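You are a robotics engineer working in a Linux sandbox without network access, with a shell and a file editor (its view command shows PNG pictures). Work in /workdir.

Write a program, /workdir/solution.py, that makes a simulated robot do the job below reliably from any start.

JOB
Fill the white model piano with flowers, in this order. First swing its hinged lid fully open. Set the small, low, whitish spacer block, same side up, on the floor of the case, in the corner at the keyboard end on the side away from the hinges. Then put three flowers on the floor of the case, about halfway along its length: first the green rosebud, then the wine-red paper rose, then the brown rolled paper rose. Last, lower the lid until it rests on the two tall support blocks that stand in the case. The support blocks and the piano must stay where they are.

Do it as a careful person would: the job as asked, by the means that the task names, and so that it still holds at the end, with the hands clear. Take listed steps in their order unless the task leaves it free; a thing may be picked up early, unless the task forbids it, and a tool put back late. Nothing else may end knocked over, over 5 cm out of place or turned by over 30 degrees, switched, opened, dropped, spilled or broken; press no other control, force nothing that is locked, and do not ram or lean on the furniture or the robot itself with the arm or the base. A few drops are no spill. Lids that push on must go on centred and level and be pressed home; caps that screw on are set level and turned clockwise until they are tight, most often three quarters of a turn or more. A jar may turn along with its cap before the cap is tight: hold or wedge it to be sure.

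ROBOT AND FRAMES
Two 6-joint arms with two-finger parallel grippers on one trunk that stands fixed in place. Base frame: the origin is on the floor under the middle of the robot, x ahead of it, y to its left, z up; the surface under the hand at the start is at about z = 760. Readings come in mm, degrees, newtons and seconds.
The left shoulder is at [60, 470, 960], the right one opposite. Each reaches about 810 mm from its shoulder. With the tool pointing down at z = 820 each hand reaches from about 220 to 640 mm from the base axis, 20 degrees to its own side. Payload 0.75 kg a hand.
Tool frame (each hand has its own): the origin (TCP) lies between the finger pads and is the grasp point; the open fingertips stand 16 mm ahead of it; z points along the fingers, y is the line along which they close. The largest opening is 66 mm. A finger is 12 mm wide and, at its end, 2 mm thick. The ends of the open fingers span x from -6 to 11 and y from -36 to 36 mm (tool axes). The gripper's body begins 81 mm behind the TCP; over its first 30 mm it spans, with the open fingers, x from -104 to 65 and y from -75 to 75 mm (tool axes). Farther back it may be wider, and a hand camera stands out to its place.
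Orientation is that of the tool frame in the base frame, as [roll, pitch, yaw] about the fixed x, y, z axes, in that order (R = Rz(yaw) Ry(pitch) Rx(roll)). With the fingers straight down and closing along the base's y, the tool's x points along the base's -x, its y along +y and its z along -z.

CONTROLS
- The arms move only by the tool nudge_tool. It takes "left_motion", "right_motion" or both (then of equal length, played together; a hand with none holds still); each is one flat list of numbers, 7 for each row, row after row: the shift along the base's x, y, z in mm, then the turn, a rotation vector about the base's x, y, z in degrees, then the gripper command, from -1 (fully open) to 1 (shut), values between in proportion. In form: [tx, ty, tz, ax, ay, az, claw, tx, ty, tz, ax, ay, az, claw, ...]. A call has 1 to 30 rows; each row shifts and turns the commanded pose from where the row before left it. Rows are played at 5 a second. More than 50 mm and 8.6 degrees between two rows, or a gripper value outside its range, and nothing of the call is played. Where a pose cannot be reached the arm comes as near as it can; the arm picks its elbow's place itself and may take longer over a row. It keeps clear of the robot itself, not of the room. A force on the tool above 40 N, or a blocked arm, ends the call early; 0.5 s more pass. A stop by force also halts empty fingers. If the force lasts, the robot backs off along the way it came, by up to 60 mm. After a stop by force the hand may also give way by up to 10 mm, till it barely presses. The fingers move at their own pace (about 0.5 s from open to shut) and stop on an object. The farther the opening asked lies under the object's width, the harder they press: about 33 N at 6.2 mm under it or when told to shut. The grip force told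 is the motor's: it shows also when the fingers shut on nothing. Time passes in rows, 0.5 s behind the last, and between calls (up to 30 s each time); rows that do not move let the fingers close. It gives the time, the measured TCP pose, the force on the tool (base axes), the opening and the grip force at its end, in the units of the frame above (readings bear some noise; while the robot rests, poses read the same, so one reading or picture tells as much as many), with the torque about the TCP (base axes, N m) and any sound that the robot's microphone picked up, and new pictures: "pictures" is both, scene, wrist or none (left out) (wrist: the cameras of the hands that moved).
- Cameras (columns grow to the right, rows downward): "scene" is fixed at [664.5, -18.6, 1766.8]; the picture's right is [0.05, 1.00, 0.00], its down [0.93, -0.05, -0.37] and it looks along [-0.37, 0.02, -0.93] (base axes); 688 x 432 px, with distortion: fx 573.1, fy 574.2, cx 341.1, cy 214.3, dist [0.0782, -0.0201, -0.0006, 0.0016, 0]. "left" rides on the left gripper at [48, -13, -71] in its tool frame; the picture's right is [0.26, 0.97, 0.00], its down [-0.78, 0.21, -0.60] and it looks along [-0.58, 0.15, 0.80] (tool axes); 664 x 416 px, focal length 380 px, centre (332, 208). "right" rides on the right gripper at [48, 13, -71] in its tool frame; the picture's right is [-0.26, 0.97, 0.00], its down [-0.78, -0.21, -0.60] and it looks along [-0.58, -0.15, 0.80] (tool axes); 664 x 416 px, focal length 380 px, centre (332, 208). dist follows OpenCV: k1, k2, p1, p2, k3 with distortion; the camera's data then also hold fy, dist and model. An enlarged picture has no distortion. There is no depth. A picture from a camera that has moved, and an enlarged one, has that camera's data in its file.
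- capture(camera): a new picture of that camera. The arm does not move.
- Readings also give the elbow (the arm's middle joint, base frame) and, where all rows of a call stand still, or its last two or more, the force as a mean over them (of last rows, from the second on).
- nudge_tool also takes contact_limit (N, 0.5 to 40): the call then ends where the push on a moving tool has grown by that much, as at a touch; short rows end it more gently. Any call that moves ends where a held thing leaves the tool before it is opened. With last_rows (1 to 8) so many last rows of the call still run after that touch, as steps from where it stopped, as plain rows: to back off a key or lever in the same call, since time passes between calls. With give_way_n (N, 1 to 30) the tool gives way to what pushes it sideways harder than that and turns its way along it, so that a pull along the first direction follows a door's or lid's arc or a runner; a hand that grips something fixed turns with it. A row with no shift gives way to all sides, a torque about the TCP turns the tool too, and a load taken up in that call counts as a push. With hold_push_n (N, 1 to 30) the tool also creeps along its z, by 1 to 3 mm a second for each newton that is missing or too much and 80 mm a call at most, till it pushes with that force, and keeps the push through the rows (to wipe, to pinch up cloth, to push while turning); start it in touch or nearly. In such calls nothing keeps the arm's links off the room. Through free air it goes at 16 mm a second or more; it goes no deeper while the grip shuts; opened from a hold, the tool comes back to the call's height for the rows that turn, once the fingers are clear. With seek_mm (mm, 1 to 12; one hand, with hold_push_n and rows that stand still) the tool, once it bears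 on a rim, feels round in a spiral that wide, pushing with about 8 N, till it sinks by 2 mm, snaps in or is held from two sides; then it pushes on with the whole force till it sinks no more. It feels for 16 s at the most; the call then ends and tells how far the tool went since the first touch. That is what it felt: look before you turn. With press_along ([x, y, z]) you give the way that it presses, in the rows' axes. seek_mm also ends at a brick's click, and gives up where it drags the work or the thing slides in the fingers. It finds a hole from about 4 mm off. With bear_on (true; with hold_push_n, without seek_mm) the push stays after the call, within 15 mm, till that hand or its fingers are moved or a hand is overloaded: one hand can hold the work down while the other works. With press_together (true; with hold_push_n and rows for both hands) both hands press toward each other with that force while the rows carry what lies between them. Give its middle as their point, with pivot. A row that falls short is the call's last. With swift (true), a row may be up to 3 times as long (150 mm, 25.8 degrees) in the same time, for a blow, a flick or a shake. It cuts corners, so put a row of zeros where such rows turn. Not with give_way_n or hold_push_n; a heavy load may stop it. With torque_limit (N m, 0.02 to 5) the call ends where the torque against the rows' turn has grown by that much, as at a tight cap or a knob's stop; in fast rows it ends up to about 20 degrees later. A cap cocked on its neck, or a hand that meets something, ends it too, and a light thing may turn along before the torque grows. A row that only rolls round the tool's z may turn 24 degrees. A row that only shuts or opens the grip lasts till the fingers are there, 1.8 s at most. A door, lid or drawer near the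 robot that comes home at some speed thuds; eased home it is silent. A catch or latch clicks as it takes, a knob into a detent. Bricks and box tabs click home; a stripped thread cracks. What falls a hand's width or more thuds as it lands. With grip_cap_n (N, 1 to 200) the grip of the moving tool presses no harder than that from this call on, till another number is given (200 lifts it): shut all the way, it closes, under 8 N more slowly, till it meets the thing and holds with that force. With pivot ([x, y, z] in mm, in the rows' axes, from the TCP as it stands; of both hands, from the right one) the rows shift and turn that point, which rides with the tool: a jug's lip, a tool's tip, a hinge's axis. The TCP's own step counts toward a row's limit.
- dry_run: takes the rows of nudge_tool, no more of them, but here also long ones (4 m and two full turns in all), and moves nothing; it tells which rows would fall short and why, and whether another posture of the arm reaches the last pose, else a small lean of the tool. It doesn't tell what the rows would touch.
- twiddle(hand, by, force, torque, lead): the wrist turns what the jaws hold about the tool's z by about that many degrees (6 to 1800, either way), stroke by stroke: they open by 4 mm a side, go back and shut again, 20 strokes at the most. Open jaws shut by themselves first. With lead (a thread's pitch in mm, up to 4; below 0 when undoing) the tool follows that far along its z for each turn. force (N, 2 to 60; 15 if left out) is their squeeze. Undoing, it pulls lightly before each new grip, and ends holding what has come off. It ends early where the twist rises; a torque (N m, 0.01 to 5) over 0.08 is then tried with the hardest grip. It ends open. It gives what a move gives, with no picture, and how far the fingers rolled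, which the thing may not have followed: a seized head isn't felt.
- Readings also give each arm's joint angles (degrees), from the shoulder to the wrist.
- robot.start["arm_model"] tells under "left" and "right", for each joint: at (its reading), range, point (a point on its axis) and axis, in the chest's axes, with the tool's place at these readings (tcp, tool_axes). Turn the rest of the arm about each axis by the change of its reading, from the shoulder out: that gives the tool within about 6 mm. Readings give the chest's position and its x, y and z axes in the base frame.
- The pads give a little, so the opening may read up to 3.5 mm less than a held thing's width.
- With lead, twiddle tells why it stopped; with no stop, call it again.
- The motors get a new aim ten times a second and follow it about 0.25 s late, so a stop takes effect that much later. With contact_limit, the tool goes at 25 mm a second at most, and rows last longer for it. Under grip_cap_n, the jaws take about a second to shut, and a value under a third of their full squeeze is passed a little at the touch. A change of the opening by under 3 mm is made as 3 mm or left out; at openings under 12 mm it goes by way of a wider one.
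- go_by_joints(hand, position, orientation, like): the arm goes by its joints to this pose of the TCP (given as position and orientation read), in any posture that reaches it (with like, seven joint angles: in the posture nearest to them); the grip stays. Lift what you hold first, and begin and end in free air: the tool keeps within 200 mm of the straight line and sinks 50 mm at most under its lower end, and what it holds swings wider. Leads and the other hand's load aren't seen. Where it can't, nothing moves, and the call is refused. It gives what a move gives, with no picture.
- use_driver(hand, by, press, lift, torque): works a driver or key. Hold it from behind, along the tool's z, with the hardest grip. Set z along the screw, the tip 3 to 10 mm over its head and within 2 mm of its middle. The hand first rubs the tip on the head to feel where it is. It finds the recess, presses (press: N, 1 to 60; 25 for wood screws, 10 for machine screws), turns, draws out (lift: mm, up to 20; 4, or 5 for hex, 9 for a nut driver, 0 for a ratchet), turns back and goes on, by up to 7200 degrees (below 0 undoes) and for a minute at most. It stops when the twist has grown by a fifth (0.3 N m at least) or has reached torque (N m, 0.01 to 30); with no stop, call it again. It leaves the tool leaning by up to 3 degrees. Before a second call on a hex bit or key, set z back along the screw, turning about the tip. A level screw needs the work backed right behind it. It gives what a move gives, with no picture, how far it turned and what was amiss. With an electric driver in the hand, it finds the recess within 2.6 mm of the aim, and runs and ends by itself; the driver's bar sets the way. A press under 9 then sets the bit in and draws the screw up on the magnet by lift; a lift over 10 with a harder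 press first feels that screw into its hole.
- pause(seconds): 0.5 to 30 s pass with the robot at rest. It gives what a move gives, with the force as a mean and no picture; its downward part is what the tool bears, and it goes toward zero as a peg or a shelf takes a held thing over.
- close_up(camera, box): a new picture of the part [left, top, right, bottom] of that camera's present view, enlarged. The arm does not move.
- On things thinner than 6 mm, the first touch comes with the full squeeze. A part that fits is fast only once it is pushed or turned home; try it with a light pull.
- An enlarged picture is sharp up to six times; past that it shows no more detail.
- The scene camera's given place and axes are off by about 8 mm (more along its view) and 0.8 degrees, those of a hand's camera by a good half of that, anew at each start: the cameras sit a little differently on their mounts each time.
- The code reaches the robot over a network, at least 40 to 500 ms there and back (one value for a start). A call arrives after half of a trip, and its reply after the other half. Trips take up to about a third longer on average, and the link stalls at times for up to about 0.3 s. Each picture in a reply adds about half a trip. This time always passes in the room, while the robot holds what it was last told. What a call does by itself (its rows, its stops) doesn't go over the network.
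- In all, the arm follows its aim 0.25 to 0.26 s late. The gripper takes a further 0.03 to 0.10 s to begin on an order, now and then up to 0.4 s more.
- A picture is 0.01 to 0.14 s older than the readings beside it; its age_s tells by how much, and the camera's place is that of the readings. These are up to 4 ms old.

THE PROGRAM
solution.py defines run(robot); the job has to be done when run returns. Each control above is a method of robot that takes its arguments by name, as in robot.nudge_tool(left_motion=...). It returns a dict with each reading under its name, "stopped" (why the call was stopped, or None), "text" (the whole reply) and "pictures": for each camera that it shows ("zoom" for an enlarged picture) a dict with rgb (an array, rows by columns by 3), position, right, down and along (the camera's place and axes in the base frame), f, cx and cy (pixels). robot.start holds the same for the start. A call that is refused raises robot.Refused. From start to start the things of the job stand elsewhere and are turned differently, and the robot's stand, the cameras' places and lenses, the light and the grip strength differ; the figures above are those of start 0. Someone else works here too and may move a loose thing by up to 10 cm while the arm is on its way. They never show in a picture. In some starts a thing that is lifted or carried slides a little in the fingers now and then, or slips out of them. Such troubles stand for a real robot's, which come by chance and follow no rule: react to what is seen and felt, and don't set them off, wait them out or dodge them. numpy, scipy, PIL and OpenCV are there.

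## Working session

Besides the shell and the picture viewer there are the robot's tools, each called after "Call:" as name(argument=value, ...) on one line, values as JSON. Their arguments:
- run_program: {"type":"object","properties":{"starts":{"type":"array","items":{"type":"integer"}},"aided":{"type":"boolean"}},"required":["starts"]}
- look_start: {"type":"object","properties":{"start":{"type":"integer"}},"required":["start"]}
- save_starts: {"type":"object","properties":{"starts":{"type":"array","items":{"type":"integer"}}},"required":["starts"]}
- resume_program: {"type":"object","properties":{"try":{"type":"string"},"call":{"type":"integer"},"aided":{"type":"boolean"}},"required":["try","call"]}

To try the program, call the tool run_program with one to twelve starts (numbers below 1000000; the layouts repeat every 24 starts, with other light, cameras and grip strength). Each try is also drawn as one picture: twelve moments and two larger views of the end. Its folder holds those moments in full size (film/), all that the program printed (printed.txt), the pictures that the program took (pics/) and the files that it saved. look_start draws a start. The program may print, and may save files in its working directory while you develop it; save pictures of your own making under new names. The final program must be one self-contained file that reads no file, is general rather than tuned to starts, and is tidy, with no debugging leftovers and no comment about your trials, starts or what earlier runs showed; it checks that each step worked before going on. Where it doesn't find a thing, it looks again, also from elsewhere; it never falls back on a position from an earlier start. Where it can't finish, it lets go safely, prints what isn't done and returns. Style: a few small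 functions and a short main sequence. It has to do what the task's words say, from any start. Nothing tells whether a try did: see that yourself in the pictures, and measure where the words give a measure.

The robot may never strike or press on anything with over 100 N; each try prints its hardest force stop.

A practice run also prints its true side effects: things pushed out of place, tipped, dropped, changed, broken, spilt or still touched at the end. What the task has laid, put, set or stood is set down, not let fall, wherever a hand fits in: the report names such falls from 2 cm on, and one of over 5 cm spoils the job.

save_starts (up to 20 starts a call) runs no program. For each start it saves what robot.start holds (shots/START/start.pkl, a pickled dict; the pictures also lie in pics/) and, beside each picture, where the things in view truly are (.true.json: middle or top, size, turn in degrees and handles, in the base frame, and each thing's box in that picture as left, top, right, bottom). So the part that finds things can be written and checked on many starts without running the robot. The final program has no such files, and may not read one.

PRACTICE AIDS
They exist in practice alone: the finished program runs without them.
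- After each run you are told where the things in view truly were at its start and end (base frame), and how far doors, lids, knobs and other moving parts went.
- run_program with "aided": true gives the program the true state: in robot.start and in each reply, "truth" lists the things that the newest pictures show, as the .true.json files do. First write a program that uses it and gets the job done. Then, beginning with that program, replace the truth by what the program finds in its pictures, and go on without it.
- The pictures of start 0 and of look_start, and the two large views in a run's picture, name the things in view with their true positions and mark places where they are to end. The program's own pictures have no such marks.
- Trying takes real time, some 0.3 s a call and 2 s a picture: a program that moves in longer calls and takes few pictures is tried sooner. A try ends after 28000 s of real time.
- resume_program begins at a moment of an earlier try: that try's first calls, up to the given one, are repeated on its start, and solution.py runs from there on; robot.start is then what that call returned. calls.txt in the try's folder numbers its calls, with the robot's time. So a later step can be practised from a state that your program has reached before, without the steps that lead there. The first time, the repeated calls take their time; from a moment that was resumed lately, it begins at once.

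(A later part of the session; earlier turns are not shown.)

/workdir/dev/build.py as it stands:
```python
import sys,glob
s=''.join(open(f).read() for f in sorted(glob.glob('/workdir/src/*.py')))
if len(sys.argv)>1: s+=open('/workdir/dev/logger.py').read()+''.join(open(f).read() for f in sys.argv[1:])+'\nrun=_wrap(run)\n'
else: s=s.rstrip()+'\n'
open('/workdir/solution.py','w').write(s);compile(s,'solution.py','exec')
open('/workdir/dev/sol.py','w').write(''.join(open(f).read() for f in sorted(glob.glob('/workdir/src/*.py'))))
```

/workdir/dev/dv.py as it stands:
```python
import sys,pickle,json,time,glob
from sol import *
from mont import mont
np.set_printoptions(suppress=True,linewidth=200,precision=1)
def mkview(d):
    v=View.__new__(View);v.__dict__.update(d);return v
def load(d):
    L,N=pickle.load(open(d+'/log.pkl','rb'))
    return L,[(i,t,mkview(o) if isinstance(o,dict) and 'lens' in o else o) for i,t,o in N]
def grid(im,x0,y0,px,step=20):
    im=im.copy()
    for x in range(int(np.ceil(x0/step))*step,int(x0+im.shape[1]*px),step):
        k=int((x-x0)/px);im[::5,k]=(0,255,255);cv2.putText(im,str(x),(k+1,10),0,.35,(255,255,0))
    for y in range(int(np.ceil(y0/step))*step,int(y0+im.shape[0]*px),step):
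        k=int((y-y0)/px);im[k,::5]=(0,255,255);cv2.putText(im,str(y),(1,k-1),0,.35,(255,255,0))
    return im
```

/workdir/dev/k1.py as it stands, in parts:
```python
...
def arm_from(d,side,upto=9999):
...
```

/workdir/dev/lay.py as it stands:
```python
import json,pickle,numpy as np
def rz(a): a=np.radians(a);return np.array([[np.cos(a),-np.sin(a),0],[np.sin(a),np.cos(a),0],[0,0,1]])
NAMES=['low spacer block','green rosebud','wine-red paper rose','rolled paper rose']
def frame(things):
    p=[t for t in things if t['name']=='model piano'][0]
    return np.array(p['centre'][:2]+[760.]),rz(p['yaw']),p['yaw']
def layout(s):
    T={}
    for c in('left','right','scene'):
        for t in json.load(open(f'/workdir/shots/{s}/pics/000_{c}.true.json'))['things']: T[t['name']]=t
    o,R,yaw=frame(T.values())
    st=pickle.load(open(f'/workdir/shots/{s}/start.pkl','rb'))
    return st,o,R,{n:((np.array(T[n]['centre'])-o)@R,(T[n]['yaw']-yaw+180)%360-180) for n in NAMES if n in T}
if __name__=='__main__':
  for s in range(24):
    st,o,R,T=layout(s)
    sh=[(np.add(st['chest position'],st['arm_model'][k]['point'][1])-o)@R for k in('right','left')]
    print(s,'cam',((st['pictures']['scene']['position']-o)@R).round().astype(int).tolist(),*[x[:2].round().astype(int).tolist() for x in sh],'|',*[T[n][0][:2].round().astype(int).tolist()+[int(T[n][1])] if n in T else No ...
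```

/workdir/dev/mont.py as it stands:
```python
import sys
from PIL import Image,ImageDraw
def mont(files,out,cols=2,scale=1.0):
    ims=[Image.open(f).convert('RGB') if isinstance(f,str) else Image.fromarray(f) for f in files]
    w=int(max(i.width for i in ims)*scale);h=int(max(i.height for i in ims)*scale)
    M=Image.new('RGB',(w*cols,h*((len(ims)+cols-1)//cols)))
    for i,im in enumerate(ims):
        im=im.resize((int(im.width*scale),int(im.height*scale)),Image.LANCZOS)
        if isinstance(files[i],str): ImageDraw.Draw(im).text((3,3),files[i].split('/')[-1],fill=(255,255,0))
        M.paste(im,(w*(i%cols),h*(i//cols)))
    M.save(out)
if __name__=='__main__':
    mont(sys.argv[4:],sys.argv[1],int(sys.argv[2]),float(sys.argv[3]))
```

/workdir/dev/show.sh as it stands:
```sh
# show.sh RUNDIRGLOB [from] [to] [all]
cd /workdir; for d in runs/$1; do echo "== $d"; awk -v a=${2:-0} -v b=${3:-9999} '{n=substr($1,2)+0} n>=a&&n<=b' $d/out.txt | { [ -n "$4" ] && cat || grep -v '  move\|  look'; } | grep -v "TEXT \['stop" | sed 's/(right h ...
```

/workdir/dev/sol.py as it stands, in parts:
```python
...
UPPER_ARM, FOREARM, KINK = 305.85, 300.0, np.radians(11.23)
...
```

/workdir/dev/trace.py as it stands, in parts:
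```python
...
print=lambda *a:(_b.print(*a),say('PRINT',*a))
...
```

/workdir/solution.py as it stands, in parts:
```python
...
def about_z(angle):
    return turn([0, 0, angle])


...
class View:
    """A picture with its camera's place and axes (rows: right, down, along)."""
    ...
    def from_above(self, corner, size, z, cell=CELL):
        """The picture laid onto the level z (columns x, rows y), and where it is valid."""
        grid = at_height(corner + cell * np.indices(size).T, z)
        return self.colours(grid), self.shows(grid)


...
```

```bash
cd /workdir/dev; cat > k5.py <<'EOF'
from k1 import *
a,L,sc=arm_from('../runs/060_start252','left')
m=L[0][2]['arm_model']['left'];print(m['range'],a.shoulder_in_base,np.degrees(a.errors[:6]),a.errors[6:9])
foot=sc.base_place+sc.base_axes@np.array([678,36,760.]);print(foot,np.linalg.norm((foot-a.shoulder)[:2]))
for q2,q3,q5 in((64.5,40,18),(68.5,36,14),(68.5,20,14),(68.5,20,0),(70,20,0),(80,20,14),(90,20,14)):
    best=(0,)
    for b in np.arange(q2-10,q2+.1,.5):
      for c in np.arange(q3,90,.5):
        E=np.radians(np.arange(q5,90,.25));B,C=np.radians([b,c])
        r=UPPER_ARM*np.sin(B+KINK)+300*np.sin(B+C)+215.7*np.sin(B+C+E);z=UPPER_ARM*np.cos(B+KINK)+300*np.cos(B+C)+215.7*np.cos(B+C+E)+a.shoulder[2]
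        k=np.abs(z-7).argmin()
        if abs(z[k]-7)<1: best=max(best,(round(r[k]),b,c,round(np.degrees(E[k])),round(180-b-c-np.degrees(E[k]))))
    print((q2,q3,q5),[float(x) for x in best])
EOF
python3 k5.py; cat mc.py | head -30; cd ..; N=30 bash dev/show.sh 060_start252 0 45
```

```text
"""where do moved things end?"""
from dv import *
from lay import layout,NAMES
rng=np.random.default_rng(1);S=[]
ring=np.vstack([along_outline(CASE,1)[0],along_outline(KEYBOARD.astype(float),1)[0]]);ring=ring[(np.abs(ring[:,1]+88.2)>1)|(np.abs(ring[:,0])>73)]
for s in range(24):
    st,o,R,T=layout(s)
    W={k:at_height(T[n][0],0) for k,n in zip(KINDS,NAMES)}
    edge=(np.array([488,-78,760.])-o)@R+[237,-177,0]
    sh=[(np.array([60,y,760.])-o)@R for y in(470,-470)]
    for i,k in enumerate(KINDS):
        for _ in range(100):
            while 1:
                a=rng.uniform(0,7);f=W[k]+rng.uniform(50,100)*np.array([np.cos(a),np.sin(a),0])
                if f[0]<edge[0]-15 and f[1]>edge[1]+12 and all(np.linalg.norm(f-t)>40 for q,t in W.items() if q is not k): break
            d=np.linalg.norm(ring-f[:2],axis=1).min()*(1 if inside(CASE,f) or inside(KEYBOARD,f) else -1)
            S.append((s,i,*f[:2],d,min(np.linalg.norm(f-x) for x in sh)))
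S=np.array(S);np.save('mc.npy',S)
for i in range(4):
    A=S[S[:,1]==i];print(KINDS[i].name,np.histogram(A[:,4],[-999,-20,-10,0,10,20,30,99])[0]/len(A),np.histogram(A[:,5],[0,660,680,700,720,740,760,999])[0]/len(A))
== runs/060_start252
[16] survey -> None (20s)
[16] find spacer -> [118.1 -43. 0. ] 50 
[16] find green -> [ 111.4 -134.2 0. ] 12 
[16] find wine-r -> [135.9 21.9 0. ] 70 
[16] find rolled -> [-143.5 -14.4 0. ] 78 
[20] find_mount left -> True
[20] plan -> [-143.5 -14.4 0. ] yaw 243 lean 45 open 44 room 12.1
[22] match rolled -> 0.32 [-55.2 279.6 0. ] 67 
[22] PRINT Trouble: the rolled paper rose is not where it was
[22] free_hand right -> None
[23] free_hand left -> None
[26] find spacer -> [118.1 -43. 0. ] 50 
[26] find green -> [ 111.4 -134.2 0. ] 10 
[26] find wine-r -> [135.9 21.8 0. ] 70 
[37] find rolled -> [-214.2 53.2 0. ] 65 
[41] find_mount right -> True
[41] PRINT Trouble: no hand reaches the rolled paper rose
[41] free_hand right -> None
[41] free_hand left -> None
[44] find spacer -> [118.1 -43. 0. ] 50 
[44] find green -> [ 111.3 -134.2 0. ] 12 
[44] find wine-r -> [135.9 21.9 0. ] 70 
[44] find rolled -> [-214.2 53.3 0. ] 64 
[44] PRINT Trouble: no hand reaches the rolled paper rose
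[44] free_hand right -> None
[44] free_hand left -> None
[44] find spacer -> [118.1 -43. 0. ] 50 
[44] find green -> [ 111.3 -134.2 0. ] 11 
[44] find wine-r -> [135.8 21.8 0. ] 69 Traceback (most recent call last):
  File "/workdir/dev/k5.py", line 2, in <module>
    a,L,sc=arm_from('../runs/060_start252','left')
           ~~~~~~~~^^^^^^^^^^^^^^^^^^^^^^^^^^^^^^^
  File "/workdir/dev/k1.py", line 6, in arm_from
    p=[t for t in st['truth'] if t['name']=='model piano'][0]
                  ~~^^^^^^^^^
KeyError: 'truth'
```

```bash
cd /workdir/dev && sed -i "s/p=\[t for t in st\['truth'\] if t\['name'\]=='model piano'\]\[0\]/p=([t for t in st.get('truth',[]) if t['name']=='model piano']+[dict(yaw=-135,centre=(488,-78))])[0]/" k1.py && python3 k5.py
```

```text
mount False
[[-175.0, 175.0], [-104.0, 70.0], [0.0, 0.0], [2.0, 178.0], [-175.0, 175.0], [-105.0, 126.0], [-175.0, 175.0]] [ 60.  469.9 960. ] [-0.3 -0.8  0.8  1.7 -2.5 -0.7] [10.2 -0.5 -7.9]
[-215.    53.7    0. ] 755.11138913408
(64.5, 40, 18) [729.0, 64.5, 49.5, 19.0, 47.0]
(68.5, 36, 14) [749.0, 68.5, 44.5, 14.0, 53.0]
(68.5, 20, 14) [749.0, 68.5, 44.5, 14.0, 53.0]
(68.5, 20, 0) [753.0, 68.5, 50.0, 0.0, 61.0]
(70, 20, 0) [759.0, 70.0, 47.5, 0.0, 62.0]
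(80, 20, 14) [783.0, 80.0, 25.5, 14.0, 60.0]
(90, 20, 14) [788.0, 83.0, 20.5, 14.0, 62.0]
```

```bash
cd /workdir && python3 dev/build.py && cp solution.py dev/solution_061.py; wc solution.py; awk '{ if (length($0)>m) m=length($0) } END {print m}' solution.py; grep -n -i -E "trace|debug|open\(|truth|imwrite|save|say\(" solution.py; python3 -m pyflakes solution.py 2>/dev/null; grep -n -A3 "def obstacles" solution.py; sed -n '/^def plan_route/,/^def way_out/p' solution.py
```

```text
 1395  8226 68099 solution.py
118
1065:    def obstacles(self, but=()):
1066-        return np.vstack([piano_points(self.lid),
1067-                          *[thing_points(thing) for thing in self.things.values() if thing.kind not in but]])
1068-
def plan_route(arm, points, goal):
    """A short path to the goal's joint angles that leaves room round the hand, and is slow where there is little."""
    def rooms(joints):
        """The room round the hand, before the stand, round the load and under the fingers."""
        place = arm.pose(joints)[0]
        load = np.maximum(np.hypot(*(place - points).T[:2]) - 20, place[2] - points[:, 2] - 7).min()
        return np.array([*arm.clearances(points, joints, max(arm.opening, arm.width)),
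                         load if arm.load else np.inf, place[2] - 18])

    def lack(path, found, margins):
        """By how much the rooms found fall short of the margins, or near an end of what that end has."""
        places = np.array([arm.pose(joints)[0] for joints in path])
        needed = [room - 3 + 0.25 * np.linalg.norm(places - end, axis=1, keepdims=True) for end, room in ends]
        return (np.minimum(margins, np.min(needed, 0)) - found).max(0).clip(0).sum()

    def length(stops):
        return (np.abs(np.diff(stops, axis=0)) * (6, 6, 4, 2, 2, 1)).sum()

    ends = [(arm.pose(joints)[0], rooms(joints)) for joints in (arm.joints, goal)]
    routes = [(arm.joints, a, *via, b, goal) for a in detours(arm, arm.joints) for b in detours(arm, goal)
              for via in ([()] if arm.load else [(), (arm.rest,)])]
    margins, weight = ((12, 8, 6, 12), 0.4) if arm.load else ((25, 15, 0, 12), 1.5)
    least, choice = np.inf, None
    for stops in sorted(routes, key=length):
        if length(stops) > least:
            break
        path = [q for a, b in zip(stops, stops[1:]) if a is not b for q in swing(a, b, 2)]
        found = np.array([rooms(joints) for joints in path])
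        cost = length(stops) + weight * lack(path, found, margins)
        if cost < least and lack(path, found, 0) < 4:
            least, choice = cost, [q for i, q in enumerate(path) if i % 2 or found[i, 0] < 20]
    if not choice:
        raise Trouble(f"the {arm.side} arm has no clear way")
    return choice


def way_out(grasp):
```

Call:
run_program(starts=[260,261,262,263,264,265,266,267,268,269,270,271])

```text
start 260: the program ran to its end; ended at 437 s after 223 calls; force stops 0; side effects: none; picture: runs/061_start260/film.png
truly, at the start (base frame, mm): piano lid middle [499.0, -68.0, 873.0], turned to 11.9 degrees (shut 12.0, open 96.0); low spacer block middle [438.0, -226.0, 768.0], turned -135.0 degrees; piano case front corner top [415.0, -68.0, 835.0], turned -135.0 degrees; green rosebud middle [325.0, -88.0, 773.0], turned 95.0 degrees; piano case top [513.0, -57.0, 835.0], turned -135.0 degrees; wine-red paper rose middle [413.0, -173.0, 774.0], turned -144.0 degrees; rolled paper rose middle [600.0, 207.0, 768.0], turned 67.0 degrees; tall support block middle [530.0, -124.0, 853.0], turned -135.0 degrees; model piano middle [488.0, -78.0, 808.0], turned -135.0 degrees
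truly, at the end (base frame, mm): piano lid middle [499.0, -68.0, 873.0], turned to 11.9 degrees (shut 12.0, open 96.0); green rosebud middle [498.0, -39.0, 848.0], turned 108.0 degrees; piano case top [513.0, -57.0, 835.0], turned -135.0 degrees; rolled paper rose middle [486.0, -74.0, 843.0], turned 61.0 degrees; piece of cream muslin middle [449.0, -721.0, 860.0], its own corners [[473.0, -599.0, 861.0], [329.0, -734.0, 861.0], [422.0, -838.0, 861.0], [566.0, -703.0, 861.0]], 100% lying open; sanding block middle [530.0, -361.0, 775.0], turned -45.0 degrees; sponge middle [647.0, -484.0, 776.0]
truly, parts that move: piano lid turns from 12 (shut) to 96 (open) degrees: 11.9 at the start, 11.9 to 96 on the way, 11.9 at the end

start 261: the program ran to its end; ended at 603 s after 267 calls; force stops 0; side effects: none; picture: runs/061_start261/film.png
truly, at the start (base frame, mm): piano lid middle [499.0, -68.0, 873.0], turned to 11.9 degrees (shut 12.0, open 96.0); low spacer block middle [453.0, -216.0, 768.0], turned 130.0 degrees; green rosebud middle [335.0, -20.0, 773.0], turned -78.0 degrees; piano case top [513.0, -57.0, 835.0], turned -135.0 degrees; wine-red paper rose middle [323.0, -94.0, 774.0], turned 42.0 degrees; rolled paper rose middle [572.0, 156.0, 768.0], turned 175.0 degrees; tall support block middle [530.0, -124.0, 853.0], turned -135.0 degrees; model piano middle [488.0, -78.0, 808.0], turned -135.0 degrees
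truly, at the end (base frame, mm): piano lid middle [499.0, -68.0, 873.0], turned to 11.9 degrees (shut 12.0, open 96.0); low spacer block middle [419.0, -67.0, 843.0], turned 140.0 degrees; piano case top [513.0, -57.0, 835.0], turned -135.0 degrees; wine-red paper rose middle [526.0, -67.0, 849.0], turned 163.0 degrees; rolled paper rose middle [489.0, -75.0, 843.0], turned -179.0 degrees; piece of cream muslin middle [449.0, -721.0, 860.0], its own corners [[473.0, -599.0, 861.0], [329.0, -734.0, 861.0], [422.0, -837.0, 861.0], [566.0, -703.0, 861.0]], 100% lying open; sanding block middle [530.0, -361.0, 775.0], turned -45.0 degrees; sponge middle [647.0, -484.0, 776.0]
truly, parts that move: piano lid turns from 12 (shut) to 96 (open) degrees: 11.9 at the start, 11.9 to 96 on the way, 11.9 at the end

start 262: the program ran to its end; ended at 475 s after 225 calls; force stops 0; side effects: none; picture: runs/061_start262/film.png
truly, at the start (base frame, mm): piano lid middle [534.0, -104.0, 873.0], turned to 11.9 degrees (shut 12.0, open 96.0); low spacer block middle [489.0, -243.0, 768.0], turned -24.0 degrees; piano case front corner top [450.0, -103.0, 835.0], turned -135.0 degrees; green rosebud middle [384.0, -35.0, 773.0], turned -68.0 degrees; piano case top [549.0, -92.0, 835.0], turned -135.0 degrees; wine-red paper rose middle [325.0, -105.0, 774.0], turned -162.0 degrees; rolled paper rose middle [579.0, 124.0, 768.0], turned -105.0 degrees; tall support block middle [566.0, -159.0, 853.0], turned -135.0 degrees; model piano middle [523.0, -113.0, 808.0], turned -135.0 degrees; sanding block middle [566.0, -396.0, 775.0], turned -45.0 degrees
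truly, at the end (base frame, mm): piano lid middle [534.0, -104.0, 873.0], turned to 11.9 degrees (shut 12.0, open 96.0); low spacer block middle [454.0, -105.0, 843.0], turned 135.0 degrees; piano case top [549.0, -92.0, 835.0], turned -135.0 degrees; rolled paper rose middle [522.0, -108.0, 843.0], turned -130.0 degrees; sanding block middle [566.0, -396.0, 775.0], turned -45.0 degrees; piece of cream muslin middle [484.0, -757.0, 860.0], its own corners [[508.0, -635.0, 861.0], [364.0, -769.0, 861.0], [457.0, -873.0, 861.0], [601.0, -738.0, 861.0]], 100% lying open; tall support block middle [566.0, -159.0, 853.0], turned -135.0 degrees
truly, parts that move: piano lid turns from 12 (shut) to 96 (open) degrees: 11.9 at the start, 11.9 to 96 on the way, 11.9 at the end
Trouble: the rolled paper rose is not where it was

start 263: the program ran to its end; ended at 504 s after 229 calls; force stops 0; side effects: none; picture: runs/061_start263/film.png
truly, at the start (base frame, mm): piano lid middle [499.0, -68.0, 873.0], turned to 11.9 degrees (shut 12.0, open 96.0); low spacer block middle [431.0, -219.0, 768.0], turned 24.0 degrees; piano case front corner top [415.0, -68.0, 835.0], turned -135.0 degrees; green rosebud middle [309.0, -49.0, 773.0], turned 128.0 degrees; piano case top [513.0, -57.0, 835.0], turned -135.0 degrees; wine-red paper rose middle [403.0, -150.0, 774.0], turned 66.0 degrees; rolled paper rose middle [636.0, 134.0, 768.0], turned 106.0 degrees; tall support block middle [530.0, -124.0, 853.0], turned -135.0 degrees; model piano middle [488.0, -78.0, 808.0], turned -135.0 degrees
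truly, at the end (base frame, mm): piano lid middle [499.0, -68.0, 873.0], turned to 11.9 degrees (shut 12.0, open 96.0); green rosebud middle [499.0, -36.0, 848.0], turned -156.0 degrees; piano case top [513.0, -57.0, 835.0], turned -135.0 degrees; rolled paper rose middle [485.0, -65.0, 843.0], turned -171.0 degrees; piece of cream muslin middle [449.0, -721.0, 860.0], its own corners [[473.0, -599.0, 861.0], [329.0, -734.0, 861.0], [422.0, -837.0, 861.0], [566.0, -703.0, 861.0]], 100% lying open; sanding block middle [530.0, -361.0, 775.0], turned -45.0 degrees; sponge middle [647.0, -484.0, 776.0]
truly, parts that move: piano lid turns from 12 (shut) to 96 (open) degrees: 11.9 at the start, 11.9 to 96 on the way, 11.9 at the end

start 264: the program ran to its end; ended at 449 s after 218 calls; force stops 0; side effects: none; picture: runs/061_start264/film.png
truly, at the start (base frame, mm): piano lid middle [499.0, -68.0, 873.0], turned to 11.9 degrees (shut 12.0, open 96.0); low spacer block middle [465.0, -206.0, 768.0], turned 151.0 degrees; green rosebud middle [376.0, -119.0, 773.0], turned -112.0 degrees; piano case top [513.0, -57.0, 835.0], turned -135.0 degrees; wine-red paper rose middle [416.0, -177.0, 774.0], turned -46.0 degrees; rolled paper rose middle [556.0, 184.0, 768.0], turned 31.0 degrees; tall support block middle [445.0, -38.0, 853.0], turned -135.0 degrees; tall support block middle [530.0, -124.0, 853.0], turned -135.0 degrees; model piano middle [488.0, -78.0, 808.0], turned -135.0 degrees; sanding block middle [530.0, -361.0, 775.0], turned -45.0 degrees
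truly, at the end (base frame, mm): piano lid middle [499.0, -68.0, 873.0], turned to 11.9 degrees (shut 12.0, open 96.0); piano case top [513.0, -57.0, 835.0], turned -135.0 degrees; rolled paper rose middle [485.0, -77.0, 843.0], turned 6.0 degrees; sanding block middle [530.0, -361.0, 775.0], turned -45.0 degrees; piece of cream muslin middle [449.0, -721.0, 860.0], its own corners [[473.0, -599.0, 861.0], [329.0, -734.0, 861.0], [422.0, -838.0, 861.0], [566.0, -703.0, 861.0]], 100% lying open; tall support block middle [530.0, -124.0, 853.0], turned -135.0 degrees; sponge middle [647.0, -484.0, 776.0]
truly, parts that move: piano lid turns from 12 (shut) to 96 (open) degrees: 11.9 at the start, 11.9 to 96 on the way, 11.9 at the end

start 265: the program ran to its end; ended at 458 s after 208 calls; force stops 0; side effects: none; picture: runs/061_start265/film.png
truly, at the start (base frame, mm): piano lid middle [534.0, -104.0, 873.0], turned to 11.9 degrees (shut 12.0, open 96.0); low spacer block middle [432.0, -233.0, 768.0], turned 16.0 degrees; green rosebud middle [351.0, -114.0, 773.0], turned -149.0 degrees; piano case top [549.0, -92.0, 835.0], turned -135.0 degrees; wine-red paper rose middle [394.0, -192.0, 774.0], turned -26.0 degrees; rolled paper rose middle [556.0, 18.0, 768.0], turned -3.0 degrees; tall support block middle [566.0, -159.0, 853.0], turned -135.0 degrees; model piano middle [523.0, -113.0, 808.0], turned -135.0 degrees
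truly, at the end (base frame, mm): piano lid middle [534.0, -104.0, 873.0], turned to 11.9 degrees (shut 12.0, open 96.0); green rosebud middle [533.0, -75.0, 848.0], turned -105.0 degrees; piano case top [549.0, -92.0, 835.0], turned -135.0 degrees; rolled paper rose middle [523.0, -110.0, 843.0], turned 83.0 degrees; sanding block middle [566.0, -396.0, 775.0], turned -45.0 degrees; piece of cream muslin middle [484.0, -757.0, 860.0], its own corners [[508.0, -635.0, 861.0], [364.0, -769.0, 861.0], [457.0, -873.0, 861.0], [601.0, -738.0, 861.0]], 100% lying open; tall support block middle [566.0, -159.0, 853.0], turned -135.0 degrees
truly, parts that move: piano lid turns from 12 (shut) to 96 (open) degrees: 11.9 at the start, 11.9 to 96 on the way, 11.9 at the end

start 266: the program ran to its end; ended at 447 s after 213 calls; force stops 0; side effects: none; picture: runs/061_start266/film.png
truly, at the start (base frame, mm): piano lid middle [534.0, -33.0, 873.0], turned to 11.9 degrees (shut 12.0, open 96.0); low spacer block middle [458.0, -163.0, 768.0], turned 74.0 degrees; piano case front corner top [450.0, -32.0, 835.0], turned -135.0 degrees; green rosebud middle [346.0, -49.0, 773.0], turned -7.0 degrees; piano case top [549.0, -21.0, 835.0], turned -135.0 degrees; wine-red paper rose middle [396.0, -106.0, 774.0], turned -152.0 degrees; rolled paper rose middle [576.0, 149.0, 768.0], turned -128.0 degrees; tall support block middle [480.0, -2.0, 853.0], turned -135.0 degrees; tall support block middle [566.0, -88.0, 853.0], turned -135.0 degrees; model piano middle [523.0, -42.0, 808.0], turned -135.0 degrees
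truly, at the end (base frame, mm): piano lid middle [534.0, -33.0, 873.0], turned to 11.9 degrees (shut 12.0, open 96.0); green rosebud middle [535.0, 0.0, 848.0], turned 34.0 degrees; piano case top [549.0, -21.0, 835.0], turned -135.0 degrees; rolled paper rose middle [519.0, -34.0, 843.0], turned -12.0 degrees; piece of cream muslin middle [484.0, -686.0, 860.0], its own corners [[509.0, -564.0, 861.0], [364.0, -699.0, 861.0], [457.0, -802.0, 861.0], [601.0, -667.0, 861.0]], 100% lying open; sanding block middle [566.0, -325.0, 775.0], turned -45.0 degrees
truly, parts that move: piano lid turns from 12 (shut) to 96 (open) degrees: 11.9 at the start, 11.9 to 96 on the way, 11.9 at the end

start 267: the program ran to its end; ended at 472 s after 234 calls; force stops 0; side effects: none; picture: runs/061_start267/film.png
truly, at the start (base frame, mm): piano lid middle [499.0, -68.0, 873.0], turned to 11.9 degrees (shut 12.0, open 96.0); low spacer block middle [448.0, -224.0, 768.0], turned 167.0 degrees; piano case front corner top [415.0, -68.0, 835.0], turned -135.0 degrees; green rosebud middle [288.0, -83.0, 773.0], turned 94.0 degrees; piano case top [513.0, -57.0, 835.0], turned -135.0 degrees; wine-red paper rose middle [344.0, -129.0, 774.0], turned -21.0 degrees; rolled paper rose middle [551.0, 86.0, 768.0], turned 123.0 degrees; tall support block middle [530.0, -124.0, 853.0], turned -135.0 degrees; model piano middle [488.0, -78.0, 808.0], turned -135.0 degrees; sanding block middle [530.0, -361.0, 775.0], turned -45.0 degrees
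truly, at the end (base frame, mm): piano lid middle [499.0, -68.0, 873.0], turned to 11.9 degrees (shut 12.0, open 96.0); low spacer block middle [421.0, -66.0, 843.0], turned -45.0 degrees; piano case top [513.0, -57.0, 835.0], turned -135.0 degrees; wine-red paper rose middle [530.0, -69.0, 849.0], turned -12.0 degrees; rolled paper rose middle [487.0, -73.0, 843.0], turned 54.0 degrees; piece of cream muslin middle [449.0, -721.0, 860.0], its own corners [[473.0, -599.0, 861.0], [329.0, -734.0, 861.0], [422.0, -838.0, 861.0], [566.0, -703.0, 861.0]], 100% lying open; sanding block middle [530.0, -361.0, 775.0], turned -45.0 degrees
truly, parts that move: piano lid turns from 12 (shut) to 96 (open) degrees: 11.9 at the start, 11.9 to 96 on the way, 11.9 at the end

start 268: the program ran to its end; ended at 553 s after 257 calls; force stops 0; side effects: none; picture: runs/061_start268/film.png
truly, at the start (base frame, mm): piano lid middle [499.0, -68.0, 873.0], turned to 11.9 degrees (shut 12.0, open 96.0); low spacer block middle [452.0, -214.0, 768.0], turned -113.0 degrees; piano case front corner top [415.0, -68.0, 835.0], turned -135.0 degrees; green rosebud middle [337.0, -132.0, 773.0], turned 62.0 degrees; piano case top [513.0, -57.0, 835.0], turned -135.0 degrees; wine-red paper rose middle [417.0, -167.0, 774.0], turned 135.0 degrees; rolled paper rose middle [591.0, 191.0, 768.0], turned -53.0 degrees; tall support block middle [445.0, -38.0, 853.0], turned -135.0 degrees; tall support block middle [530.0, -124.0, 853.0], turned -135.0 degrees; model piano middle [488.0, -78.0, 808.0], turned -135.0 degrees; sanding block middle [530.0, -361.0, 775.0], turned -45.0 degrees
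truly, at the end (base frame, mm): piano lid middle [499.0, -68.0, 873.0], turned to 11.9 degrees (shut 12.0, open 96.0); piano case top [513.0, -57.0, 835.0], turned -135.0 degrees; rolled paper rose middle [482.0, -68.0, 843.0], turned -105.0 degrees; piece of cream muslin middle [449.0, -721.0, 860.0], its own corners [[473.0, -599.0, 861.0], [329.0, -734.0, 861.0], [422.0, -838.0, 861.0], [566.0, -703.0, 861.0]], 100% lying open; sanding block middle [530.0, -361.0, 775.0], turned -45.0 degrees; sponge middle [647.0, -484.0, 776.0]
truly, parts that move: piano lid turns from 12 (shut) to 96 (open) degrees: 11.9 at the start, 11.9 to 96 on the way, 11.9 at the end
Trouble: the spacer block is not where it was

start 269: the program ran to its end; ended at 496 s after 210 calls; force stops 0; side effects: none; picture: runs/061_start269/film.png
truly, at the start (base frame, mm): piano lid middle [534.0, -33.0, 873.0], turned to 11.9 degrees (shut 12.0, open 96.0); low spacer block middle [485.0, -165.0, 768.0], turned 101.0 degrees; green rosebud middle [368.0, -47.0, 773.0], turned 15.0 degrees; piano case top [549.0, -21.0, 835.0], turned -135.0 degrees; wine-red paper rose middle [441.0, -124.0, 774.0], turned 103.0 degrees; rolled paper rose middle [578.0, 168.0, 768.0], turned 41.0 degrees; tall support block middle [480.0, -2.0, 853.0], turned -135.0 degrees; tall support block middle [566.0, -88.0, 853.0], turned -135.0 degrees; model piano middle [523.0, -42.0, 808.0], turned -135.0 degrees
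truly, at the end (base frame, mm): piano lid middle [534.0, -33.0, 873.0], turned to 11.9 degrees (shut 12.0, open 96.0); green rosebud middle [538.0, -1.0, 848.0], turned 54.0 degrees; piano case top [549.0, -21.0, 835.0], turned -135.0 degrees; rolled paper rose middle [520.0, -35.0, 843.0], turned 174.0 degrees; piece of cream muslin middle [484.0, -686.0, 860.0], its own corners [[509.0, -564.0, 861.0], [364.0, -699.0, 861.0], [457.0, -802.0, 861.0], [601.0, -667.0, 861.0]], 100% lying open; sanding block middle [566.0, -325.0, 775.0], turned -45.0 degrees
truly, parts that move: piano lid turns from 12 (shut) to 96 (open) degrees: 11.9 at the start, 11.9 to 96 on the way, 11.9 at the end

start 270: the program ran to its end; ended at 476 s after 212 calls; force stops 0; side effects: none; picture: runs/061_start270/film.png
truly, at the start (base frame, mm): piano lid middle [499.0, -68.0, 873.0], turned to 11.9 degrees (shut 12.0, open 96.0); low spacer block middle [451.0, -214.0, 768.0], turned -98.0 degrees; piano case front corner top [415.0, -68.0, 835.0], turned -135.0 degrees; green rosebud middle [308.0, -98.0, 773.0], turned 13.0 degrees; piano case top [513.0, -57.0, 835.0], turned -135.0 degrees; wine-red paper rose middle [393.0, -181.0, 774.0], turned -1.0 degrees; rolled paper rose middle [410.0, 82.0, 768.0], turned 98.0 degrees; tall support block middle [445.0, -38.0, 853.0], turned -135.0 degrees; tall support block middle [530.0, -124.0, 853.0], turned -135.0 degrees; model piano middle [488.0, -78.0, 808.0], turned -135.0 degrees; sanding block middle [530.0, -361.0, 775.0], turned -45.0 degrees
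truly, at the end (base frame, mm): piano lid middle [499.0, -68.0, 873.0], turned to 11.9 degrees (shut 12.0, open 96.0); piano case top [513.0, -57.0, 835.0], turned -135.0 degrees; rolled paper rose middle [486.0, -72.0, 843.0], turned 100.0 degrees; piece of cream muslin middle [449.0, -721.0, 860.0], its own corners [[473.0, -599.0, 861.0], [329.0, -734.0, 861.0], [422.0, -838.0, 861.0], [566.0, -703.0, 861.0]], 100% lying open; sanding block middle [530.0, -361.0, 775.0], turned -45.0 degrees; sponge middle [647.0, -484.0, 776.0]
truly, parts that move: piano lid turns from 12 (shut) to 96 (open) degrees: 11.9 at the start, 11.9 to 96 on the way, 11.9 at the end

start 271: the program ran to its end; ended at 428 s after 209 calls; force stops 0; side effects: none; picture: runs/061_start271/film.png
truly, at the start (base frame, mm): piano lid middle [499.0, -68.0, 873.0], turned to 11.9 degrees (shut 12.0, open 96.0); low spacer block middle [412.0, -200.0, 768.0], turned 109.0 degrees; piano case front corner top [415.0, -68.0, 835.0], turned -135.0 degrees; green rosebud middle [289.0, -69.0, 773.0], turned -156.0 degrees; piano case top [513.0, -57.0, 835.0], turned -135.0 degrees; wine-red paper rose middle [368.0, -162.0, 774.0], turned 10.0 degrees; rolled paper rose middle [524.0, 97.0, 768.0], turned 65.0 degrees; tall support block middle [445.0, -38.0, 853.0], turned -135.0 degrees; tall support block middle [530.0, -124.0, 853.0], turned -135.0 degrees; model piano middle [488.0, -78.0, 808.0], turned -135.0 degrees
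truly, at the end (base frame, mm): piano lid middle [499.0, -68.0, 873.0], turned to 11.9 degrees (shut 12.0, open 96.0); green rosebud middle [505.0, -37.0, 848.0], turned 176.0 degrees; piano case top [513.0, -57.0, 835.0], turned -135.0 degrees; rolled paper rose middle [486.0, -73.0, 843.0], turned 137.0 degrees; piece of cream muslin middle [449.0, -721.0, 860.0], its own corners [[473.0, -599.0, 861.0], [329.0, -734.0, 861.0], [422.0, -837.0, 861.0], [566.0, -703.0, 861.0]], 100% lying open; sanding block middle [530.0, -361.0, 775.0], turned -45.0 degrees; sponge middle [647.0, -484.0, 776.0]
truly, parts that move: piano lid turns from 12 (shut) to 96 (open) degrees: 11.9 at the start, 11.9 to 96 on the way, 11.9 at the end
```

```bash
cd /workdir/dev; cat > k6.py <<'EOF'
from dv import *
for name,k in(('open',-2),('shut',-1)):
    ims=[]
    for d in sorted(glob.glob('../runs/061_*')):
        s=int(d[-3:]);c={1:(523,-113),22:(523,-113),2:(523,-42),5:(523,-42)}.get(s%24,(488,-78))
        f=sorted(glob.glob(d+'/pics/*_zoom.png'))[k];j=json.load(open(f[:-3]+'json'));j['rgb']=cv2.imread(f)[...,::-1]
        v=View(j);R=about_z(np.radians(-135));v.place,v.axes=(v.place-[*c,760])@R,v.axes@R
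        im=np.ascontiguousarray(v.from_above(np.array([-125.,-140]),(330,400),85,.7)[0][:,::-1])
        cv2.putText(im,str(s),(5,25),0,.8,(255,255,0),2);ims.append(im)
    mont(ims,f'../view/final_{name}.png',6,.8 if k==-2 else .55)
EOF
python3 k6.py; cmp ../solution.py ../runs/061_start271/solution.py && echo same; cat ../runs/061_*/printed.txt
```

```text
same
Trouble: the rolled paper rose is not where it was
Trouble: the spacer block is not where it was
```

View /workdir/view/final_open.png

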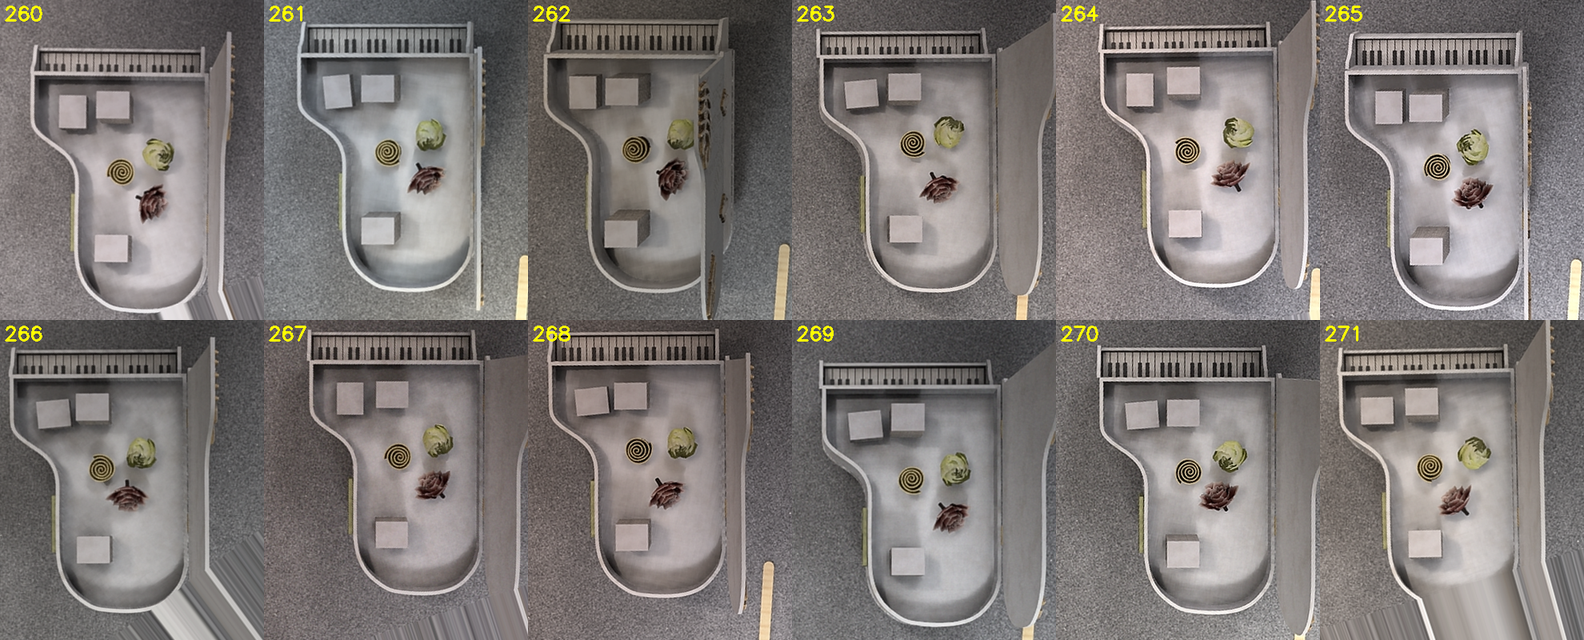

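View /workdir/view/final_shut.png

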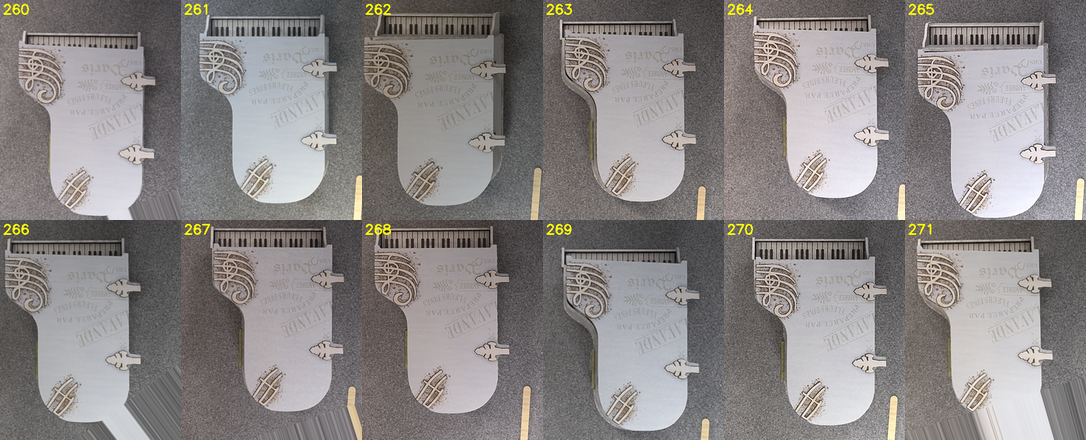

